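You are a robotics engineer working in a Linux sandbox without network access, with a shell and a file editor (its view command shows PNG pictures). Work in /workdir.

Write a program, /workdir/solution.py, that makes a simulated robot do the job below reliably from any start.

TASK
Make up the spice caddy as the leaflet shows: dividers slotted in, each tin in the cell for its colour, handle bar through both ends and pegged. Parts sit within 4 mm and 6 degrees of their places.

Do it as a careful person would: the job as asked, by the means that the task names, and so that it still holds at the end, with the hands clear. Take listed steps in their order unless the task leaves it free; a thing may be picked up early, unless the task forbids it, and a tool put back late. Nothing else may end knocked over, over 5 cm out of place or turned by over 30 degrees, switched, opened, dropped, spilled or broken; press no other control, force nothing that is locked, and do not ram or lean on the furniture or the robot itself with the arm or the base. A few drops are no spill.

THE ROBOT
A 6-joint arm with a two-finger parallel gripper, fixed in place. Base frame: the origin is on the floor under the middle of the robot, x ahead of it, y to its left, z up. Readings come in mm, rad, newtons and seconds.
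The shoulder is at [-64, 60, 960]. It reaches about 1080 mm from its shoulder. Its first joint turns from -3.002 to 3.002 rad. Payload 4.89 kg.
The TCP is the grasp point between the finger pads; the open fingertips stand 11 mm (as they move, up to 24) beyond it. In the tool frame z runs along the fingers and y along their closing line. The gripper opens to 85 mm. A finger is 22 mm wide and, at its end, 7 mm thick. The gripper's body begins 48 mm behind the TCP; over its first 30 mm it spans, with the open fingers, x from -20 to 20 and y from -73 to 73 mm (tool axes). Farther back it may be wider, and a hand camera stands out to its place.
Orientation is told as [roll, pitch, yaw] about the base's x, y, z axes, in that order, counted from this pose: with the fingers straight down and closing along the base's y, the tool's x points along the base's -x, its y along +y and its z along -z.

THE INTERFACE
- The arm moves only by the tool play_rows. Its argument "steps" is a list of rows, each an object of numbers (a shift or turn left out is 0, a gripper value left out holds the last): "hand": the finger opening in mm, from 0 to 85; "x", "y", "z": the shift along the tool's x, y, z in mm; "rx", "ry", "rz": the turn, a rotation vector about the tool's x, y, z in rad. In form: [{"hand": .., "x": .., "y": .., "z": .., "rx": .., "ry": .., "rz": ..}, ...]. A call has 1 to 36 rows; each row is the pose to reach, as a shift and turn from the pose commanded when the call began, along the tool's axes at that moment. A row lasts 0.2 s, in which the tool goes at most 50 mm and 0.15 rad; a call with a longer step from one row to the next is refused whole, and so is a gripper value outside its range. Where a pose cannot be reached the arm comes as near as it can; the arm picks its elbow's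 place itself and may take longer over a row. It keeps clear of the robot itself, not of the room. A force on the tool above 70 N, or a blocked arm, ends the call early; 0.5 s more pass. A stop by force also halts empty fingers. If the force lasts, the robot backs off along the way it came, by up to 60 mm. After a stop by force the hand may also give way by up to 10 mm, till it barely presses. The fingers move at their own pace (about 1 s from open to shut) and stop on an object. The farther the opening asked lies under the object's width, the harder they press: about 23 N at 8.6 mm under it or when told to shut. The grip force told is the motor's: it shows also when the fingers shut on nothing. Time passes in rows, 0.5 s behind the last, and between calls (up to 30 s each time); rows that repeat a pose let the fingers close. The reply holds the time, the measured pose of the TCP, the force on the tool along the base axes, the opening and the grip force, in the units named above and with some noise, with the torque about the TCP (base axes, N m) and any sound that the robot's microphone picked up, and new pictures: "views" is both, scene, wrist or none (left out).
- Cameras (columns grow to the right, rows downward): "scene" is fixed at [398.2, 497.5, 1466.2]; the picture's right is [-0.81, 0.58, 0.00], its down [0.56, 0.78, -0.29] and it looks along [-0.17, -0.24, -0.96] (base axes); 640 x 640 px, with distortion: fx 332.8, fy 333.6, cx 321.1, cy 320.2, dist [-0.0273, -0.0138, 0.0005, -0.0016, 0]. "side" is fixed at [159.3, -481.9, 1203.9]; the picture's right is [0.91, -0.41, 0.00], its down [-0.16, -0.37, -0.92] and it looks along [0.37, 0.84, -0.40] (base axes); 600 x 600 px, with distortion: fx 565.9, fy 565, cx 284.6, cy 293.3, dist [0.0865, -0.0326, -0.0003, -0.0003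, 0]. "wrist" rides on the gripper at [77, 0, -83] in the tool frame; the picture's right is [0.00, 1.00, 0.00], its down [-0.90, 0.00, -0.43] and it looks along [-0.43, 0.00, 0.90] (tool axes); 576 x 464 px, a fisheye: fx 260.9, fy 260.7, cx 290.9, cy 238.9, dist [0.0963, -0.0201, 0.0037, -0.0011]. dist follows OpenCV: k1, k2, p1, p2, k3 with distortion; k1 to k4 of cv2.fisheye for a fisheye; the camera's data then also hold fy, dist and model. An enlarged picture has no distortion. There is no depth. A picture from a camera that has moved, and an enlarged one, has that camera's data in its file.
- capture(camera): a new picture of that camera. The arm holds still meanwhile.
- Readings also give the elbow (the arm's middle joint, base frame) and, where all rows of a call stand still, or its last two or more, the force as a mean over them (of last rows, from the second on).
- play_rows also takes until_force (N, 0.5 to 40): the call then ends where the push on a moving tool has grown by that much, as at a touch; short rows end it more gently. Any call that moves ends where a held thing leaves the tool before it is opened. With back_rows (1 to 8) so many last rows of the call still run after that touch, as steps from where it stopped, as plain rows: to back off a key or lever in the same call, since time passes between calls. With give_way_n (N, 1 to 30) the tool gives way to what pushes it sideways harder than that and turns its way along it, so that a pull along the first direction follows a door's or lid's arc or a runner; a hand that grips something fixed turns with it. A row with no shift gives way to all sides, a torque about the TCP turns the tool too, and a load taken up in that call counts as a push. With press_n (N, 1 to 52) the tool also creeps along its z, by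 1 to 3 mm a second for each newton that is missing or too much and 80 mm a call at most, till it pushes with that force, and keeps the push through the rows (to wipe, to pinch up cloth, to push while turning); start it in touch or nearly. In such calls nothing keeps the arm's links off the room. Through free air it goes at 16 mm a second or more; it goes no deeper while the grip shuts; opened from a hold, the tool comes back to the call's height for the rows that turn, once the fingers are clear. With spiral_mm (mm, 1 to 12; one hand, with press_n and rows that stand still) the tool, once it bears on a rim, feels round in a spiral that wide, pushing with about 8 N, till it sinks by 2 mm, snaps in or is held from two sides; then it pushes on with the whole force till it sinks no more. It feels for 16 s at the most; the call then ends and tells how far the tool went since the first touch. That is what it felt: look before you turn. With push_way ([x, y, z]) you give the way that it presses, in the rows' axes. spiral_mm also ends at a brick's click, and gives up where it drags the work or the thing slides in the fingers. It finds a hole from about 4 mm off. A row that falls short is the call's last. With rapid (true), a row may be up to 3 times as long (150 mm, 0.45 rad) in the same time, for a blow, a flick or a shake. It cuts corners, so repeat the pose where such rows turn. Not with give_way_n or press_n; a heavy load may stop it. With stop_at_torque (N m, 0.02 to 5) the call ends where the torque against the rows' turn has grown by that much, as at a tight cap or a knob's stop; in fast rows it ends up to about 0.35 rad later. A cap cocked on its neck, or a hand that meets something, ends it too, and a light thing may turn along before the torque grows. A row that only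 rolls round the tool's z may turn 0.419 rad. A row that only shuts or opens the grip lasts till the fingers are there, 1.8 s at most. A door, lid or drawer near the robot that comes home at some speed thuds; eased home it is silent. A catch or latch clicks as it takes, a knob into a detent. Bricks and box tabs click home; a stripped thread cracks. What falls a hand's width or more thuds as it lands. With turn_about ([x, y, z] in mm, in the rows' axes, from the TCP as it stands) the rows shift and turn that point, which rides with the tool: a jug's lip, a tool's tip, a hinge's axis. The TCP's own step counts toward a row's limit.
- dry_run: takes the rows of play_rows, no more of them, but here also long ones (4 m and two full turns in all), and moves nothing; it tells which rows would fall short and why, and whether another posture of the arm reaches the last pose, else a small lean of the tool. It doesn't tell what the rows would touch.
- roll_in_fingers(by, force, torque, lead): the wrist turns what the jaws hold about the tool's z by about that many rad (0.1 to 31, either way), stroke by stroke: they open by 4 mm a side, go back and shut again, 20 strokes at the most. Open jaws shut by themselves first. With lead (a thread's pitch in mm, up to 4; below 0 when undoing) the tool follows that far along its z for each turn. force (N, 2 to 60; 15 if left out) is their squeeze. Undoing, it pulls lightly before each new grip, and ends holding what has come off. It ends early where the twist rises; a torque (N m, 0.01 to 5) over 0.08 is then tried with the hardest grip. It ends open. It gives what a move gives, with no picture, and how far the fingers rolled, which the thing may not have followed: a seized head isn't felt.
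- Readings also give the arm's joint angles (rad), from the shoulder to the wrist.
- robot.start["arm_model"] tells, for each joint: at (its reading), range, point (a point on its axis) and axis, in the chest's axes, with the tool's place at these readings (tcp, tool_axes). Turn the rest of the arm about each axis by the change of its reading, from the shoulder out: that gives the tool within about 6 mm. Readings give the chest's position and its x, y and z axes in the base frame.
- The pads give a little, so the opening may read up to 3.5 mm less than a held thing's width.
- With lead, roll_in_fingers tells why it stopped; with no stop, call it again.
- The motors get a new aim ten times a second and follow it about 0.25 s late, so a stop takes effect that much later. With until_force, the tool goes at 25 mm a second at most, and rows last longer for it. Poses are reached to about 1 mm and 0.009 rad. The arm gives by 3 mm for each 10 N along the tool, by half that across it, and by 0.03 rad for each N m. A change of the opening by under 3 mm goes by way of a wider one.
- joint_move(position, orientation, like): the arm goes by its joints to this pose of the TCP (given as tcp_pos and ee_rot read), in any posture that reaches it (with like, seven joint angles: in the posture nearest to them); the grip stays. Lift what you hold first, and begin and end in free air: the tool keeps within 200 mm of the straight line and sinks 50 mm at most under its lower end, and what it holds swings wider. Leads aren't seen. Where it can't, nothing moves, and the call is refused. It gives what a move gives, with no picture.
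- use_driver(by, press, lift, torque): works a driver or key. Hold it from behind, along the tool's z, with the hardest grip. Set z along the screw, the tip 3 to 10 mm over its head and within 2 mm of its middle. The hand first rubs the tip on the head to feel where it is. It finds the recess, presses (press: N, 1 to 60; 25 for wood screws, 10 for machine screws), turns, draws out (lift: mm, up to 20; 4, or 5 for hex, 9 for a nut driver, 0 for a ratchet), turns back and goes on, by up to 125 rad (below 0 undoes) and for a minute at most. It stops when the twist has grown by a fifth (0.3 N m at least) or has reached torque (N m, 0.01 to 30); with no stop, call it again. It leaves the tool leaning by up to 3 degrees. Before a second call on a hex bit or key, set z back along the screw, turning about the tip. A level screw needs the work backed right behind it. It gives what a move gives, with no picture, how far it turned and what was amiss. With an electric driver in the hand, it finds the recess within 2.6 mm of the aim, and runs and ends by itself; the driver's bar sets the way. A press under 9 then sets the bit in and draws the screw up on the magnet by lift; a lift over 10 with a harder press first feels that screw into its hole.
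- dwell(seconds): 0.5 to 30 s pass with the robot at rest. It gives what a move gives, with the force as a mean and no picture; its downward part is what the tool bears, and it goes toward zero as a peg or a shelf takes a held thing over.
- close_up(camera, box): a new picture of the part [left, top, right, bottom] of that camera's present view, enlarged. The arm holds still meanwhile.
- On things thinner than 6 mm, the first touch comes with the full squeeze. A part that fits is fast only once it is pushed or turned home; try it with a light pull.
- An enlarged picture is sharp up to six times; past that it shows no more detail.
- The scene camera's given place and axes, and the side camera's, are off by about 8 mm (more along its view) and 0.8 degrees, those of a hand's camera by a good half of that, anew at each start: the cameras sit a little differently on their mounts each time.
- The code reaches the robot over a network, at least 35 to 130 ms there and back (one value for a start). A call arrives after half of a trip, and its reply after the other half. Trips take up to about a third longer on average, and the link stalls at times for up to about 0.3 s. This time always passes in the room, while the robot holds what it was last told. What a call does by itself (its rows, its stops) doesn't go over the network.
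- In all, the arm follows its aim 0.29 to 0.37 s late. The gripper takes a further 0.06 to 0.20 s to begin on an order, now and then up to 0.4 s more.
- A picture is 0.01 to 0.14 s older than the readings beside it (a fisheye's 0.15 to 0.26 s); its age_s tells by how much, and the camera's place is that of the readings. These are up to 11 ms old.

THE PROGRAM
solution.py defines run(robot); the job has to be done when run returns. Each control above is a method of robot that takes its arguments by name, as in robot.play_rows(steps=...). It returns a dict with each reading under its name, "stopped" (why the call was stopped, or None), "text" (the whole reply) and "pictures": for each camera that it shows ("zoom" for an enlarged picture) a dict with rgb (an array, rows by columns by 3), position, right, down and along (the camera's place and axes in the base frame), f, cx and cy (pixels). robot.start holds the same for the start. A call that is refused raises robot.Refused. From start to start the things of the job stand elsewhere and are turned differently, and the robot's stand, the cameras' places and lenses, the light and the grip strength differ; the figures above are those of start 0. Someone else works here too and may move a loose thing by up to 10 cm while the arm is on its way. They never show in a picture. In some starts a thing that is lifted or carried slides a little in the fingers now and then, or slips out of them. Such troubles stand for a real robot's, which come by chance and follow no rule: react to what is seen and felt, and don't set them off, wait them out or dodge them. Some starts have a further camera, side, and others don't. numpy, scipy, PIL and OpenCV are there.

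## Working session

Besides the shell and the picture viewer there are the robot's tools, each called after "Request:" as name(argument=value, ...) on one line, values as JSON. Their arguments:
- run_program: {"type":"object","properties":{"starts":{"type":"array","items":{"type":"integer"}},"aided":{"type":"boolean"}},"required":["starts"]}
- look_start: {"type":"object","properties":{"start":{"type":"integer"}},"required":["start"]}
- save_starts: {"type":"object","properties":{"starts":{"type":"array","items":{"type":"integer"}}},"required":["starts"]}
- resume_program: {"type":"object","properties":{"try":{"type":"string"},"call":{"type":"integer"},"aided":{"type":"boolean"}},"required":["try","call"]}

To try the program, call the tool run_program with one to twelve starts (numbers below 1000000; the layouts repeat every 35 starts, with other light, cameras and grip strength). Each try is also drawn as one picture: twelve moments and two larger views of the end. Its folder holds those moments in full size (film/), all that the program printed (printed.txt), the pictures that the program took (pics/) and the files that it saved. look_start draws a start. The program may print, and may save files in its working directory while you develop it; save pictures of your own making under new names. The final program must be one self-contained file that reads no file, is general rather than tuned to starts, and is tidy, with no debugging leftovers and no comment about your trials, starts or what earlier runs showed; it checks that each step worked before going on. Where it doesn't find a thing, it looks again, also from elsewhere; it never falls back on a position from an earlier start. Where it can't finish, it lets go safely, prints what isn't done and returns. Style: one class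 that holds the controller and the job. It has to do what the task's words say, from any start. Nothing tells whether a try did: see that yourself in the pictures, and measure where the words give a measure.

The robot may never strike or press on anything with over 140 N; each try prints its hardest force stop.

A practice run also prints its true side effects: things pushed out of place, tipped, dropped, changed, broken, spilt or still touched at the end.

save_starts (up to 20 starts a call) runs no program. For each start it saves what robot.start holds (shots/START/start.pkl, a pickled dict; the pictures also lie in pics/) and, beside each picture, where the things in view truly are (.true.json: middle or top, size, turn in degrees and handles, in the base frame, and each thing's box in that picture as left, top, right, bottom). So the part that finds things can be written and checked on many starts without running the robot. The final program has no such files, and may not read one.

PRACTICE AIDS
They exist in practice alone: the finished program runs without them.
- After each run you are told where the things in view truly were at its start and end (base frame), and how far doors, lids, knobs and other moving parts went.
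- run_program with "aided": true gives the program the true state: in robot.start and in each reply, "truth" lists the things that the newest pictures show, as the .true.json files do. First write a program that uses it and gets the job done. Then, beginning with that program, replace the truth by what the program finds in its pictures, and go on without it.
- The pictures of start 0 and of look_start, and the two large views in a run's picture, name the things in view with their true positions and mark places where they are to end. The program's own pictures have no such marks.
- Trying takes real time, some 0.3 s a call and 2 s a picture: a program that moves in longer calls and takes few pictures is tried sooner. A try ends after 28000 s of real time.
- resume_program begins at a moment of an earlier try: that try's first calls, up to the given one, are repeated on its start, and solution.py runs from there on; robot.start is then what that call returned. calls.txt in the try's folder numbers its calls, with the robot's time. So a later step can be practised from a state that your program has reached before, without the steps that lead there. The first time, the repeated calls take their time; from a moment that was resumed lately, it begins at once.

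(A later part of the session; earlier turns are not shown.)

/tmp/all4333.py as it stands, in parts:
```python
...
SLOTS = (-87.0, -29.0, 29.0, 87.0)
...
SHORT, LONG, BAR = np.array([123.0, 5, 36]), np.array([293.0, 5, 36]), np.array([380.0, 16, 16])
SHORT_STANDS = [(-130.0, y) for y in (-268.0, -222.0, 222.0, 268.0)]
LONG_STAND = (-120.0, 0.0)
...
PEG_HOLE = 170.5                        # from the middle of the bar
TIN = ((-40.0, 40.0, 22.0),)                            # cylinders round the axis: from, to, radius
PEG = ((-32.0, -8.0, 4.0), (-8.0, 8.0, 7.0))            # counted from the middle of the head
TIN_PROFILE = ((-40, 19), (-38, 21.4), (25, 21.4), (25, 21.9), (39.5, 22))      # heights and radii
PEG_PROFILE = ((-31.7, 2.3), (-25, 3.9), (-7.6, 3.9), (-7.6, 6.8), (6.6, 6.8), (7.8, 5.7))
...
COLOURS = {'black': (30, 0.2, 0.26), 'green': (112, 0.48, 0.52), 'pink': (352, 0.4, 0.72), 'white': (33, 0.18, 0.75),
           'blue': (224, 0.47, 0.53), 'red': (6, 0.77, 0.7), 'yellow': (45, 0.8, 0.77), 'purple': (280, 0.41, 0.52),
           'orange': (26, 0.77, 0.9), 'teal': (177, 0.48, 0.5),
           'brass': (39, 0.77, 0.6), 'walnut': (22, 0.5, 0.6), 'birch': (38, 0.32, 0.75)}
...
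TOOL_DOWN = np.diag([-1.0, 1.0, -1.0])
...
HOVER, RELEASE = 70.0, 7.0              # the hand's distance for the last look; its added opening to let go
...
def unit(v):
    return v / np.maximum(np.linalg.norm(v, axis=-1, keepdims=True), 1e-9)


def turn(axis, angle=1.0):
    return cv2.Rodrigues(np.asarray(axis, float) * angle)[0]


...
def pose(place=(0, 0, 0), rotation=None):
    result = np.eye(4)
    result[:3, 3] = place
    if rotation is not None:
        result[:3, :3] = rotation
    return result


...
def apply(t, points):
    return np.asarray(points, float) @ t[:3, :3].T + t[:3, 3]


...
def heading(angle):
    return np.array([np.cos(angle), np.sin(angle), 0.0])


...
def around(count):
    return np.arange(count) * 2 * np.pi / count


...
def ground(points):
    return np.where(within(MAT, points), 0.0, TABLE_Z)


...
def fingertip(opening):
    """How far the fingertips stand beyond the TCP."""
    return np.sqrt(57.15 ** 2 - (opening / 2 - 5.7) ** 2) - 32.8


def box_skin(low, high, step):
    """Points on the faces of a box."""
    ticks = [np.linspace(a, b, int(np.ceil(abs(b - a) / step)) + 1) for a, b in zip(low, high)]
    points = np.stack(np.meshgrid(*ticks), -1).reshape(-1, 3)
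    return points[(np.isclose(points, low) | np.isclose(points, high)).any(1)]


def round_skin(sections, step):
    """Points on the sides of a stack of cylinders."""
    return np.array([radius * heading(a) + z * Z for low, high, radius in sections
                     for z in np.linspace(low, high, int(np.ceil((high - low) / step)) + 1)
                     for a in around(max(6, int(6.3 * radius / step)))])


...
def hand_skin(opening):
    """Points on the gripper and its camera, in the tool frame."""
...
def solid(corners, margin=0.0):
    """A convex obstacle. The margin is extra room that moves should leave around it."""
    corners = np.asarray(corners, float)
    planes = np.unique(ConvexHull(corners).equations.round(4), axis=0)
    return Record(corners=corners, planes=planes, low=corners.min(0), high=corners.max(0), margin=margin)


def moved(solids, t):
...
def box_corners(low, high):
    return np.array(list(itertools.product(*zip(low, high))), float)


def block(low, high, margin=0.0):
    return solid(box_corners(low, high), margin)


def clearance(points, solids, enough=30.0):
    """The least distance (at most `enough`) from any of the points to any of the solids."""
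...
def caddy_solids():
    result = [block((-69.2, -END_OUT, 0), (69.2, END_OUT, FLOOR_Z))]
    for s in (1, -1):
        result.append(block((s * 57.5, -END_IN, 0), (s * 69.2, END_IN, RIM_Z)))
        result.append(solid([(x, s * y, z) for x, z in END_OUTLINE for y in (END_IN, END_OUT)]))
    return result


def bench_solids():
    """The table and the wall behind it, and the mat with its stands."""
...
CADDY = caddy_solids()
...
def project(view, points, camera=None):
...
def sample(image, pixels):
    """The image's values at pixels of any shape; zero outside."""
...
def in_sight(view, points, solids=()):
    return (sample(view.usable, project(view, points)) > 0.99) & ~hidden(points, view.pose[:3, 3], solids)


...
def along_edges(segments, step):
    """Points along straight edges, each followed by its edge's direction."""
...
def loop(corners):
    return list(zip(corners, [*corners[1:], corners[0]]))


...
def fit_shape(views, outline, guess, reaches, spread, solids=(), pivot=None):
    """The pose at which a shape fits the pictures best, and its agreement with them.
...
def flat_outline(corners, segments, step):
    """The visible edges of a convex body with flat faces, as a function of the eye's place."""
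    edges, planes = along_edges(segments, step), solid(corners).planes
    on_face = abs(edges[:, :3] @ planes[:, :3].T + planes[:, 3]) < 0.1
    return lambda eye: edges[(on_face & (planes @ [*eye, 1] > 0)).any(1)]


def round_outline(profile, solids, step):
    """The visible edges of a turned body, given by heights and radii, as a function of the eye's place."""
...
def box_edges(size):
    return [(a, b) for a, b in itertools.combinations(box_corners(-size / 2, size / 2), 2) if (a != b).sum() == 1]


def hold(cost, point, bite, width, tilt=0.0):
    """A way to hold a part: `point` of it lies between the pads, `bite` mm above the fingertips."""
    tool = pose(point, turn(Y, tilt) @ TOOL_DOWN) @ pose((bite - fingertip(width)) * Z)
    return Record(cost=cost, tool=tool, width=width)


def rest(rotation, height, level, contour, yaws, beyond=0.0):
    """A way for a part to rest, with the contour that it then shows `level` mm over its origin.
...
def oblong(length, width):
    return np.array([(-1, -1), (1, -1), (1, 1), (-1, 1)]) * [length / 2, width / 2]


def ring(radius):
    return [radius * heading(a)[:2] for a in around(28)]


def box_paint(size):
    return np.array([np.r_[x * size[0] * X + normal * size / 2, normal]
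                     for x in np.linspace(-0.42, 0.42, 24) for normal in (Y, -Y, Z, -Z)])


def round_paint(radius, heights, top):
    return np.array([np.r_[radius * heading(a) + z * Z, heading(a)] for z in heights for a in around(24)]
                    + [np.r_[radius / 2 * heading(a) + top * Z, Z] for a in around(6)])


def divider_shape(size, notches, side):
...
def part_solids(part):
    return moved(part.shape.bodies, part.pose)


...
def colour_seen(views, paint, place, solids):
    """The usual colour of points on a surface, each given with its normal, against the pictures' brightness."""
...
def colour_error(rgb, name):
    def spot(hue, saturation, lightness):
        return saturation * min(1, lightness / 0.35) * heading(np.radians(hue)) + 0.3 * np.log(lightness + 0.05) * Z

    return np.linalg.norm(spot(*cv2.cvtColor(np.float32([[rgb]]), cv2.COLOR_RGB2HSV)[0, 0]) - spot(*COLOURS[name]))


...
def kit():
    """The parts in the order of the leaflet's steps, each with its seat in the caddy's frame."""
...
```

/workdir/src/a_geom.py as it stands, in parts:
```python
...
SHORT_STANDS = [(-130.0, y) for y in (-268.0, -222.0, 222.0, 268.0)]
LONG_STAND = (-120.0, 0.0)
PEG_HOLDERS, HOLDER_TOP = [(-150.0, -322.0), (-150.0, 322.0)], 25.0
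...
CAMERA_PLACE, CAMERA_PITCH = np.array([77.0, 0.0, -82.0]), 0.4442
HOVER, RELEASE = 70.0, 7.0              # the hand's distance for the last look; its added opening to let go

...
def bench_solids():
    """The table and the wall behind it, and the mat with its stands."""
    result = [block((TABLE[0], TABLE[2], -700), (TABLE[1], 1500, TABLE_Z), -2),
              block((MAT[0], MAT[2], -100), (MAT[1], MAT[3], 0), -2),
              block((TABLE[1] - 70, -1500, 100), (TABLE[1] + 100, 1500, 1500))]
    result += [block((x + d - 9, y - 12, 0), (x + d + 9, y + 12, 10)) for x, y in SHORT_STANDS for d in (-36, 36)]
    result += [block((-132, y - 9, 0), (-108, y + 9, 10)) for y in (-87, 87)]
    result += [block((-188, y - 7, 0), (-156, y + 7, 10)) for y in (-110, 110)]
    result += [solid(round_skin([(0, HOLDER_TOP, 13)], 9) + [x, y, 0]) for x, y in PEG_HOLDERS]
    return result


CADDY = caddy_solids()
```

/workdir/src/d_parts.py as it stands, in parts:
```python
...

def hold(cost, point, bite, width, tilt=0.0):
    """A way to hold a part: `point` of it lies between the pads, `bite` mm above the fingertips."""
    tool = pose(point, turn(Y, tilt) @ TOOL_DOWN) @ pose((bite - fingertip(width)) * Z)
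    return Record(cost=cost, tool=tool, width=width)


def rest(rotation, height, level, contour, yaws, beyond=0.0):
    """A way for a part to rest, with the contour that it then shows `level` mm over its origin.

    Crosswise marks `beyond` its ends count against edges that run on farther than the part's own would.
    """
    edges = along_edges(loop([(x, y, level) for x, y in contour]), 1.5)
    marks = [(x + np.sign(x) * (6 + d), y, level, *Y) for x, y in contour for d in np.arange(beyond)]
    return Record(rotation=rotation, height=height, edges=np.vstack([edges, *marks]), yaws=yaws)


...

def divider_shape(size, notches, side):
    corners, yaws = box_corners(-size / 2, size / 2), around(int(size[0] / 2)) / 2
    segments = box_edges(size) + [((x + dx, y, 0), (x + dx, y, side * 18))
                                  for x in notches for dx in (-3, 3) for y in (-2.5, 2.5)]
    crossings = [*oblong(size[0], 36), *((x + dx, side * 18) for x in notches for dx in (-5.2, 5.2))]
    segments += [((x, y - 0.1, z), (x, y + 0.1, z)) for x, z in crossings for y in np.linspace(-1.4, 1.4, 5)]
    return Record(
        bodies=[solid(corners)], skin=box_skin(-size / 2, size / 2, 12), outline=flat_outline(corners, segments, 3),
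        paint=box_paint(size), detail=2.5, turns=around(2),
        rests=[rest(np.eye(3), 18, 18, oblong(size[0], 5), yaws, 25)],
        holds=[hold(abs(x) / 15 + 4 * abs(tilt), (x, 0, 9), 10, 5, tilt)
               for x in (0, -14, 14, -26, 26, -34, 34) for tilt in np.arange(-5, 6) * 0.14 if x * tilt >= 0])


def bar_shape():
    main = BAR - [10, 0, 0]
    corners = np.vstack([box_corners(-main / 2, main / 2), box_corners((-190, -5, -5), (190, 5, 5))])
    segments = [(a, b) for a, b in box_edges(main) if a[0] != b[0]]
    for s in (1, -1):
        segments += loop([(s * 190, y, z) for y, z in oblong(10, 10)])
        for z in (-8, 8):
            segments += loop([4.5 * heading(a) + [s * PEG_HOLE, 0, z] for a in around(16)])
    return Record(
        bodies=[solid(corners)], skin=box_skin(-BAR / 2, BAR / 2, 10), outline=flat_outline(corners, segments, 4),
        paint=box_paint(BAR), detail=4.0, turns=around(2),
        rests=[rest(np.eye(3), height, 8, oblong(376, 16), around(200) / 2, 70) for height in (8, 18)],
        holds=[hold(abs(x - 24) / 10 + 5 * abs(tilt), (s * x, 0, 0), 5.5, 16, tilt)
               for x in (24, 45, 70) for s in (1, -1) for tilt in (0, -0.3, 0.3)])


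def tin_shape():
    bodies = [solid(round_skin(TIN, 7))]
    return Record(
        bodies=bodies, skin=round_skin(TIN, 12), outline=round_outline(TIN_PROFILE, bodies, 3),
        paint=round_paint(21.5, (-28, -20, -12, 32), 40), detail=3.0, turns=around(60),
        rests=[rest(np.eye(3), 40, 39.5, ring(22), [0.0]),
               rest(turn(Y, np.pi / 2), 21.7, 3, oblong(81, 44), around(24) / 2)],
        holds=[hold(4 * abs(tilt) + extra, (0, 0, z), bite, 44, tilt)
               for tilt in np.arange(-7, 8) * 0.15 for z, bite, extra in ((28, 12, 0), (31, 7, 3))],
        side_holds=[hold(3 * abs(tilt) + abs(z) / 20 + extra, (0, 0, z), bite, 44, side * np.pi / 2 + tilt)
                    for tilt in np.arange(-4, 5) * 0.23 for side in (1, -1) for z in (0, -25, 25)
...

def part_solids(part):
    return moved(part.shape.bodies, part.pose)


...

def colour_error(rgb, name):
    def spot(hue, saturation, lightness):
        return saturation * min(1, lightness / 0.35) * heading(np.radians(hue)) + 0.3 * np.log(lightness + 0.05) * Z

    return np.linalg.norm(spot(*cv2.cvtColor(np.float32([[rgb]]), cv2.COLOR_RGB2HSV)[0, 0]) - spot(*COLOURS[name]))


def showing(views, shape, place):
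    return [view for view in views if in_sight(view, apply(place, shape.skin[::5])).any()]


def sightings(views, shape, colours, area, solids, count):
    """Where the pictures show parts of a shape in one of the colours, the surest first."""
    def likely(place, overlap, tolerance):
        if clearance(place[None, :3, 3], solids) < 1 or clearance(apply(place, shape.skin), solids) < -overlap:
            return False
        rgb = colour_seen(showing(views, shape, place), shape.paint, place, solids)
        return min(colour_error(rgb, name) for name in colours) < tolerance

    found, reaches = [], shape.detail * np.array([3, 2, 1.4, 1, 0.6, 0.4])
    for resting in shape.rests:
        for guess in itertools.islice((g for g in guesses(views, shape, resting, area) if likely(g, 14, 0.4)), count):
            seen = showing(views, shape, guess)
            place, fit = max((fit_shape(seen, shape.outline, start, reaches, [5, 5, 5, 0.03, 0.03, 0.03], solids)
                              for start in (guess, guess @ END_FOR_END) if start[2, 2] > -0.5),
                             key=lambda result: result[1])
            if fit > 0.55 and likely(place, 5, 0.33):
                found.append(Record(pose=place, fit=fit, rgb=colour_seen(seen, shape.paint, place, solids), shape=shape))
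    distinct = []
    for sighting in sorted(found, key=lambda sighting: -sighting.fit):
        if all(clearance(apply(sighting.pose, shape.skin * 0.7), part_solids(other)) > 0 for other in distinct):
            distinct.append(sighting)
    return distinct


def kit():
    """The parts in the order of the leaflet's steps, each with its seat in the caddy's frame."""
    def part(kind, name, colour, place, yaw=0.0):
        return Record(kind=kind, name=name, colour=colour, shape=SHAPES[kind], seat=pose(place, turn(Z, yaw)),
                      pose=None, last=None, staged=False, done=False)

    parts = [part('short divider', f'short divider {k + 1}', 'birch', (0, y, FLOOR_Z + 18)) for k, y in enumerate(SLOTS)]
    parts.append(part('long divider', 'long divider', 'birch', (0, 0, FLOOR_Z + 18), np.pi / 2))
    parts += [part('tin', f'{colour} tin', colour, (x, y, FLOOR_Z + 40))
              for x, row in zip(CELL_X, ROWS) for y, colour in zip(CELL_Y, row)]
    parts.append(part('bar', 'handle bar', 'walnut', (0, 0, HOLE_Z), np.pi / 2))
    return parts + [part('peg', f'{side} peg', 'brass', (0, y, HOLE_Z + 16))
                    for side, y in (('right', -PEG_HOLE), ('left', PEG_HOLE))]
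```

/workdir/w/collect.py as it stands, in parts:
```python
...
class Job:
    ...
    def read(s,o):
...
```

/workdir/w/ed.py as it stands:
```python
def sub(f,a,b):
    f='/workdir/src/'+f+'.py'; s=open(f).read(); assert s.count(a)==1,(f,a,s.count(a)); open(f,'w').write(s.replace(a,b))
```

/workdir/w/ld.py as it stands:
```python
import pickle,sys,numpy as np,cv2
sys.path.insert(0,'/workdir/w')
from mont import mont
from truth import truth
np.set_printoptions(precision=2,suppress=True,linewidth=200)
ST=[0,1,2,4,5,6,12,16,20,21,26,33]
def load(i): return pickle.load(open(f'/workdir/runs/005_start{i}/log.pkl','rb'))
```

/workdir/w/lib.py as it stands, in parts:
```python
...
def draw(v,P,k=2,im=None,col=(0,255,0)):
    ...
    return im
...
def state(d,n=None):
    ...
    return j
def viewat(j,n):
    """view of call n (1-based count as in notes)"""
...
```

```bash
cd /workdir/w; cp -r ../src ../src_v1; python3 - <<'EOF'
from ed import sub
def between(f,a,b,new):
    f='/workdir/src/'+f+'.py'; s=open(f).read(); i=s.index(a); k=s.index(b,i) if b else len(s); open(f,'w').write(s[:i]+new+s[k:])
open('ed.py','a').write('''def between(f,a,b,new):
    f='/workdir/src/'+f+'.py'; s=open(f).read(); i=s.index(a); k=s.index(b,i) if b else len(s); open(f,'w').write(s[:i]+new+s[k:])
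''')
between('d_parts','def hold(','def rest(','''def hold(cost, point, bite, width, tilt=0.0, roll=0.0):
    """A way to hold a part: `point` lies between the pads, `bite` mm above the fingertips, and then all is rolled."""
    tool = pose(rotation=turn(X, roll)) @ pose(point, turn(Y, tilt) @ TOOL_DOWN) @ pose((bite - fingertip(width)) * Z)
    return Record(cost=cost, tool=tool, width=width)


def low_hold(cost, corner, width, tilt, lying):
    """A hold on a thin part that lies in the given way, with the lowest corner of the pads at `corner`."""
    way = hold(cost, corner + 11 * np.sign(tilt) * np.array([-np.cos(tilt), 0, np.sin(tilt)]), 0, width, tilt)
    way.tool = pose(rotation=lying.T) @ way.tool
    return way


def flanks(axis, stations):
    """Points on an axis, each with its direction and with how far to either side the part's contour shows."""
    return [np.r_[along * axis, axis, side * radius] for along, radius in stations for side in (1, -1)]


''')
between('d_parts','def divider_shape(','def part_solids(','''def divider_shape(size, notches, side):
    corners, yaws = box_corners(-size / 2, size / 2), around(int(size[0] / 2)) / 2
    segments = box_edges(size) + [((x + dx, y, 0), (x + dx, y, side * 18))
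                                  for x in notches for dx in (-3, 3) for y in (-2.5, 2.5)]
    crossings = [*oblong(size[0], 36), *((x + dx, side * 18) for x in notches for dx in (-5.2, 5.2))]
    segments += [((x, y - 0.1, z), (x, y + 0.1, z)) for x, z in crossings for y in np.linspace(-1.4, 1.4, 3)]
    bodies, palm = [solid(corners)], hand_skin(36)[hand_skin(36)[:, 2] < -45]
    across = [low_hold(abs(x) / 25 + 3 * abs(tilt), np.array([x, 0, -1.4]), 36, tilt, turn(X, roll))
              for x in (-45, -14, 14, 45) for tilt in np.arange(-4, 5) * 0.21 for roll in (np.pi / 2, -np.pi / 2)]
    return Record(
        bodies=bodies, skin=box_skin(-size / 2, size / 2, 12), outline=flat_outline(corners, segments, 3),
        paint=box_paint(size), detail=2.5, turns=around(2), lookalike=END_FOR_END,
        sketch=np.array([np.r_[x * size[0], 0, z, X, 0] for x in np.linspace(-0.44, 0.44, 6) for z in (-18, 18)]
                        + [np.r_[x * size[0], 0, z, Z, 0] for x in (-0.5, 0.5) for z in (-9, 0, 9)]),
        rests=[rest(np.eye(3), 18, 18, oblong(size[0], 5), yaws, 25)],
        holds=[hold(abs(x) / 15 + 4 * abs(tilt), (x, 0, 9), 10, 5, tilt)
               for x in (0, -14, 14, -26, 26, -34, 34) for tilt in np.arange(-6, 7) * 0.14 if x * tilt >= 0],
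        side_holds=[way for way in across if clearance(apply(way.tool, palm), bodies) > 4]
        + [hold(3, (s * 14, 0, 9), 10, 5, s * tilt, np.pi) for s in (1, -1) for tilt in (0.5, 0.75)])


def bar_shape():
    main = BAR - [10, 0, 0]
    corners = np.vstack([box_corners(-main / 2, main / 2), box_corners((-190, -5, -5), (190, 5, 5))])
    segments = [(a, b) for a, b in box_edges(main) if a[0] != b[0]]
    for s in (1, -1):
        segments += loop([(s * 190, y, z) for y, z in oblong(10, 10)])
        for z in (-8, 8):
            segments += loop([4.5 * heading(a) + [s * PEG_HOLE, 0, z] for a in around(16)])
    holds, side_holds = ([hold(abs(x - 24) / 10 + 5 * abs(tilt), (s * x, 0, 0), 5.5, 16, tilt, roll)
                          for x in (24, 45, 70) for s in (1, -1) for tilt in (0, -0.3, 0.3)] for roll in (0, np.pi / 2))
    return Record(
        bodies=[solid(corners)], skin=box_skin(-BAR / 2, BAR / 2, 10), outline=flat_outline(corners, segments, 4),
        paint=box_paint(BAR), detail=4.0, turns=around(2), lookalike=pose(rotation=turn(X, np.pi / 2)),
        sketch=np.array(flanks(X, [(x, 9.5) for x in np.linspace(-182, 182, 9)])), holds=holds, side_holds=side_holds,
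        rests=[rest(np.eye(3), height, 8, oblong(376, 16), around(200) / 2, 70) for height in (8, 18)])


def tin_shape():
    bodies = [solid(round_skin(TIN, 7))]
    return Record(
        bodies=bodies, skin=round_skin(TIN, 12), outline=round_outline(TIN_PROFILE, bodies, 3),
        paint=round_paint(21.5, (-28, -20, -12, 32), 40), detail=3.0, turns=around(60), lookalike=END_FOR_END,
        sketch=np.array(flanks(Z, [(z, 21.6) for z in (-30, -10, 10, 30)])
                        + [np.r_[21 * heading(a) + z * Z, heading(a + np.pi / 2), 0] for a in around(6) for z in (-39, 39)]),
        rests=[rest(np.eye(3), 40, 39.5, ring(22), [0.0]), rest(LYING, 21.7, 3, oblong(81, 44), around(24) / 2)],
        holds=[hold(4 * abs(tilt) + extra, (0, 0, z), bite, 44, tilt)
               for tilt in np.arange(-7, 8) * 0.15 for z, bite, extra in ((28, 12, 0), (31, 7, 3))],
        side_holds=[hold(3 * abs(tilt) + abs(z) / 20 + extra, (0, 0, z), bite, 44, side * np.pi / 2 + tilt)
                    for tilt in np.arange(-4, 5) * 0.23 for side in (1, -1) for z in (0, -25, 25)
                    for bite, extra in ((10, 0), (5, 3))]
        + [Record(cost=5 + 2 * shy, tool=pose(rotation=turn(X, side * np.pi / 2)) @ pose(-(1 + 12 * shy) * Z), width=80)
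           for side in (1, -1) for shy in (0, 1)])


def peg_shape():
    bodies, side = [solid(round_skin([section], 4), 3) for section in PEG], [(-32, 3), (-8, 4), (-8, 7), (8, 7)]
    return Record(
        bodies=bodies, skin=round_skin(PEG, 6), outline=round_outline(PEG_PROFILE, bodies, 1.5),
        paint=round_paint(6.8, (-4, 2), 8), detail=2.0, turns=around(36), lookalike=pose(-24 * Z) @ END_FOR_END,
        sketch=np.array(flanks(Z, [(-28, 3), (-21, 3.9), (-13, 3.9), (-5, 6.8), (0, 6.8), (5, 6.8)])),
        rests=[rest(np.eye(3), 32, 7, ring(6.6), [0.0]),
               rest(LYING, 7, 0, side + [(x, -y) for x, y in side[::-1]], around(32))],
        holds=[hold(abs(x) / 4 + 5 * abs(tilt), (x, 0, 2), 7, 14, tilt) for x in (0, -4, 4) for tilt in np.arange(-4, 5) * 0.22]
        + mirrored([low_hold(6, -5.5 * Z, 14, tilt, LYING) for tilt in (0.55, 0.75, 0.95)]),
        side_holds=mirrored([low_hold(3 * abs(tilt), -5 * Z, 14, tilt, LYING) for tilt in (0, -0.4, 0.4)]
                            + [low_hold(4, np.array([-21, 0, -5.5]), 8, -0.78, LYING)]))


def mirrored(holds):
    """Each hold with the hand's camera on either side."""
    return [Record(cost=way.cost, tool=way.tool @ pose(rotation=turn(Z, angle)), width=way.width)
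            for way in holds for angle in around(2)]


END_FOR_END, LYING = pose(rotation=turn(X, np.pi)), turn(Y, np.pi / 2)
SHAPES = {'short divider': divider_shape(SHORT, [0], 1), 'long divider': divider_shape(LONG, SLOTS, -1),
          'tin': tin_shape(), 'bar': bar_shape(), 'peg': peg_shape()}


''')
between('d_parts','def colour_error(','def kit(','''def colour_error(rgb, name):
    def spot(hue, saturation, lightness):
        chroma = saturation * np.minimum(1, lightness / 0.35) * np.exp(1j * np.radians(hue))
        return np.stack([chroma.real, chroma.imag, 0.3 * np.log(lightness + 0.05)], -1)

    hsv = cv2.cvtColor(np.float32(rgb).reshape(1, -1, 3), cv2.COLOR_RGB2HSV)[0]
    return np.linalg.norm(spot(*hsv.T) - spot(*COLOURS[name]), axis=-1).reshape(np.shape(rgb)[:-1])[()]


def clues(view, colours, blur, known):
    """Maps of a picture's edge directions and of its likeness to the colours, blanked where known solids show."""
    down, right = np.gradient(cv2.GaussianBlur(view.lab, (3, 3), 0), axis=(0, 1))
    direction = ((right + 1j * down) ** 2).sum(-1)
    direction /= -abs(direction) - 20
    error = np.min([colour_error(view.rgb / (view.brightness * view.cast), name) for name in colours], 0)
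    maps = np.float32(np.dstack([direction.real, direction.imag, np.exp(-(error / 0.28) ** 2)]) * view.usable[..., None])
    for body in known:
        cv2.fillConvexPoly(maps, cv2.convexHull(np.int32(np.clip(project(view, body.corners), -9999, 9999))), (0, 0, 0.2))
    return cv2.GaussianBlur(maps, (0, 0), blur * view.focal[0] / SEARCH_DISTANCE)


def free_guesses(views, shape, colours, area, known):
    """Poses at any height and lean at which the pictures look like a part: random ones that have climbed uphill."""
    def merit(places, rotations):
        points, tangents = (np.einsum('nij,kj->nki', rotations, shape.sketch[:, k:k + 3]) for k in (0, 3))
        inner = places[:, None] + np.einsum('nij,kj->nki', rotations, np.unique(shape.sketch[:, :3] * core, axis=0))
        total = 0
        for view, image in zip(views, maps):
            rays = places[:, None] + points - view.pose[:3, 3]
            contour = places[:, None] + points + shape.sketch[:, 6:] * unit(np.cross(tangents, rays))
            pixels = project(view, contour)
            directions = (unit(project(view, contour + tangents) - pixels) @ [1, -1j]) ** 2
            total += (sample(image, pixels) @ [1, 1j, 0] * directions).real.mean(1)
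            total += 0.4 * sample(image, project(view, inner))[..., 2].mean(1)
        return total

    chance, core = np.random.default_rng(0), 1 - 7 / np.maximum(shape.skin.max(0), 20)
    maps = [clues(view, colours, 0.8 * shape.detail, known) for view in views]
    places = chance.uniform([area[0], area[2], 0], [area[1], area[3], 1], (400000, 3))
    places[:, 2] = ground(places) + chance.exponential(30, len(places))
    likeness = sum(sample(image, project(view, places))[:, 2] for view, image in zip(views, maps)) / len(views)
    places = chance.choice(places, 80000, p=(likeness + 0.01) ** 4 / ((likeness + 0.01) ** 4).sum(dtype=float))
    angles = chance.uniform(-np.pi, np.pi, places.shape)
    angles[:, 1] = 0.12 * chance.standard_cauchy(len(places))
    rotations = Rotation.from_euler('xyz', angles).as_matrix() @ shape.rests[-1].rotation
    merits = merit(places, rotations)
    for count, step in [(6000, 5)] * 8 + [(1500, 3)] * 25 + [(500, 1.5)] * 40:
        kept = np.argsort(-merits)[:count]
        places, rotations, merits = places[kept], rotations[kept], merits[kept]
        x = chance.normal(0, step, (count, 6)) * (chance.random((count, 6)) < 0.4)
        levers = np.linalg.norm(np.cross(np.eye(3), shape.skin.max(0)), axis=1)
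        moves = (places + np.einsum('nij,nj->ni', rotations, x[:, :3] * np.maximum(1, shape.skin.max(0) / 30)),
                 rotations @ Rotation.from_rotvec(x[:, 3:] / levers).as_matrix())
        trial = merit(*moves)
        better = trial > merits
        places[better], rotations[better], merits[better] = moves[0][better], moves[1][better], trial[better]
    result = []
    for k in np.argsort(-merits):
        if all(np.linalg.norm(places[k] - other[:3, 3]) > 2.5 * shape.detail for other in result):
            result.append(pose(places[k], rotations[k]))
    return result


def showing(views, shape, place):
    return [view for view in views if in_sight(view, apply(place, shape.skin[::5])).any()]


def credit(result):
    """How believable a fitted pose is: parts are seldom upside down."""
    place, fit = result
    return fit - 0.15 * (place[2, 2] < -0.9)


def sightings(views, shape, colours, hunches, solids, count):
    """Where the pictures bear out guesses at parts of a shape in one of the colours, the surest first."""
    def likely(place, overlap, tolerance):
        if clearance(place[None, :3, 3], solids) < 5 - overlap or clearance(apply(place, shape.skin), solids) < -overlap:
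            return False
        rgb = colour_seen(showing(views, shape, place), shape.paint, place, solids)
        return min(colour_error(rgb, name) for name in colours) < tolerance

    found, reaches = [], shape.detail * np.array([3, 2, 1.4, 1, 0.6, 0.4])
    for poses, lean in hunches:
        for guess in itertools.islice((place for place in poses if likely(place, 14, 0.4)), count):
            seen = showing(views, shape, guess)
            place, fit = max((fit_shape(seen, shape.outline, start, reaches, [5, 5, 5, lean, lean, lean], solids)
                              for start in (guess, guess @ shape.lookalike)), key=credit)
            if fit > 0.55 and likely(place, 5, 0.33):
                found.append(Record(pose=place, fit=fit, rgb=colour_seen(seen, shape.paint, place, solids), shape=shape))
    distinct = []
    for sighting in sorted(found, key=lambda sighting: -credit((sighting.pose, sighting.fit))):
        if all(clearance(apply(sighting.pose, shape.skin * 0.7), part_solids(other)) > 0 for other in distinct):
            distinct.append(sighting)
    return distinct


''')
sub('d_parts',"pose=None, last=None, staged=False, done=False)","pose=None, last=None, pressed=False, done=False)")
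sub('a_geom',"HOVER, RELEASE =","SEARCH_DISTANCE = 380.0\nHOVER, RELEASE =")
sub('a_geom',"LONG_STAND = (-120.0, 0.0)","LONG_STAND, BAR_STAND = (-120.0, 0.0), (-172.0, 0.0)")
sub('a_geom',"""    result += [block((x + d - 9, y - 12, 0), (x + d + 9, y + 12, 10)) for x, y in SHORT_STANDS for d in (-36, 36)]
    result += [block((-132, y - 9, 0), (-108, y + 9, 10)) for y in (-87, 87)]
""","""    for clip in CLIPS:
        result += moved([block((-6, side * 3.2, 0), (6, side * 11.5, 10)) for side in (1, -1)], clip)
""")
sub('a_geom',"CADDY = caddy_solids()\n","""CADDY = caddy_solids()
CLIPS = [pose((x + d, y, 0)) for x, y in SHORT_STANDS for d in (-36.5, 36.5)]     # the two halves of each stand
CLIPS += [pose((LONG_STAND[0], y, 0), turn(Z, np.pi / 2)) for y in (-87.5, 87.5)]
""")
EOF
cat > t21.py <<'EOF'
from lib import *
j=state('016_start44'); N=[n+1 for n,(nm,kw,o) in enumerate(j.D['log']) if nm=='close_up']; 
j0=state('016_start38',90); v=viewat(j0,92); B=bench_solids()[3:]
E=lambda B: np.vstack([along_edges(box_edges(b.high-b.low),1.5)[:,:3]+(b.high+b.low)/2 for b in B])
a=draw(v,E(B),1)[:,:]
best=max((n for n in N if n>285),key=lambda n:in_sight(viewat(j,n),np.array([(-172,110,5),(-120,87,5),(-172,-110,5),(-120,-87,5.)]),CADDY).sum())
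j=state('016_start35',51); vs=[viewat(j,n+1) for n,(nm,kw,o) in enumerate(j.D['log'][:51]) if nm=='close_up']
v=vs[10]; b=draw(v,E(B),3); c=(project(v,np.array([-150,-100,5.]))*3).astype(int); b=b[max(c[1]-288,0):,max(c[0]-288,0):][:576,:576]
cv2.imwrite('m.png',np.hstack([a[:576],b])[60:500])
EOF
python3 t21.py
```

```text
(no output)
```

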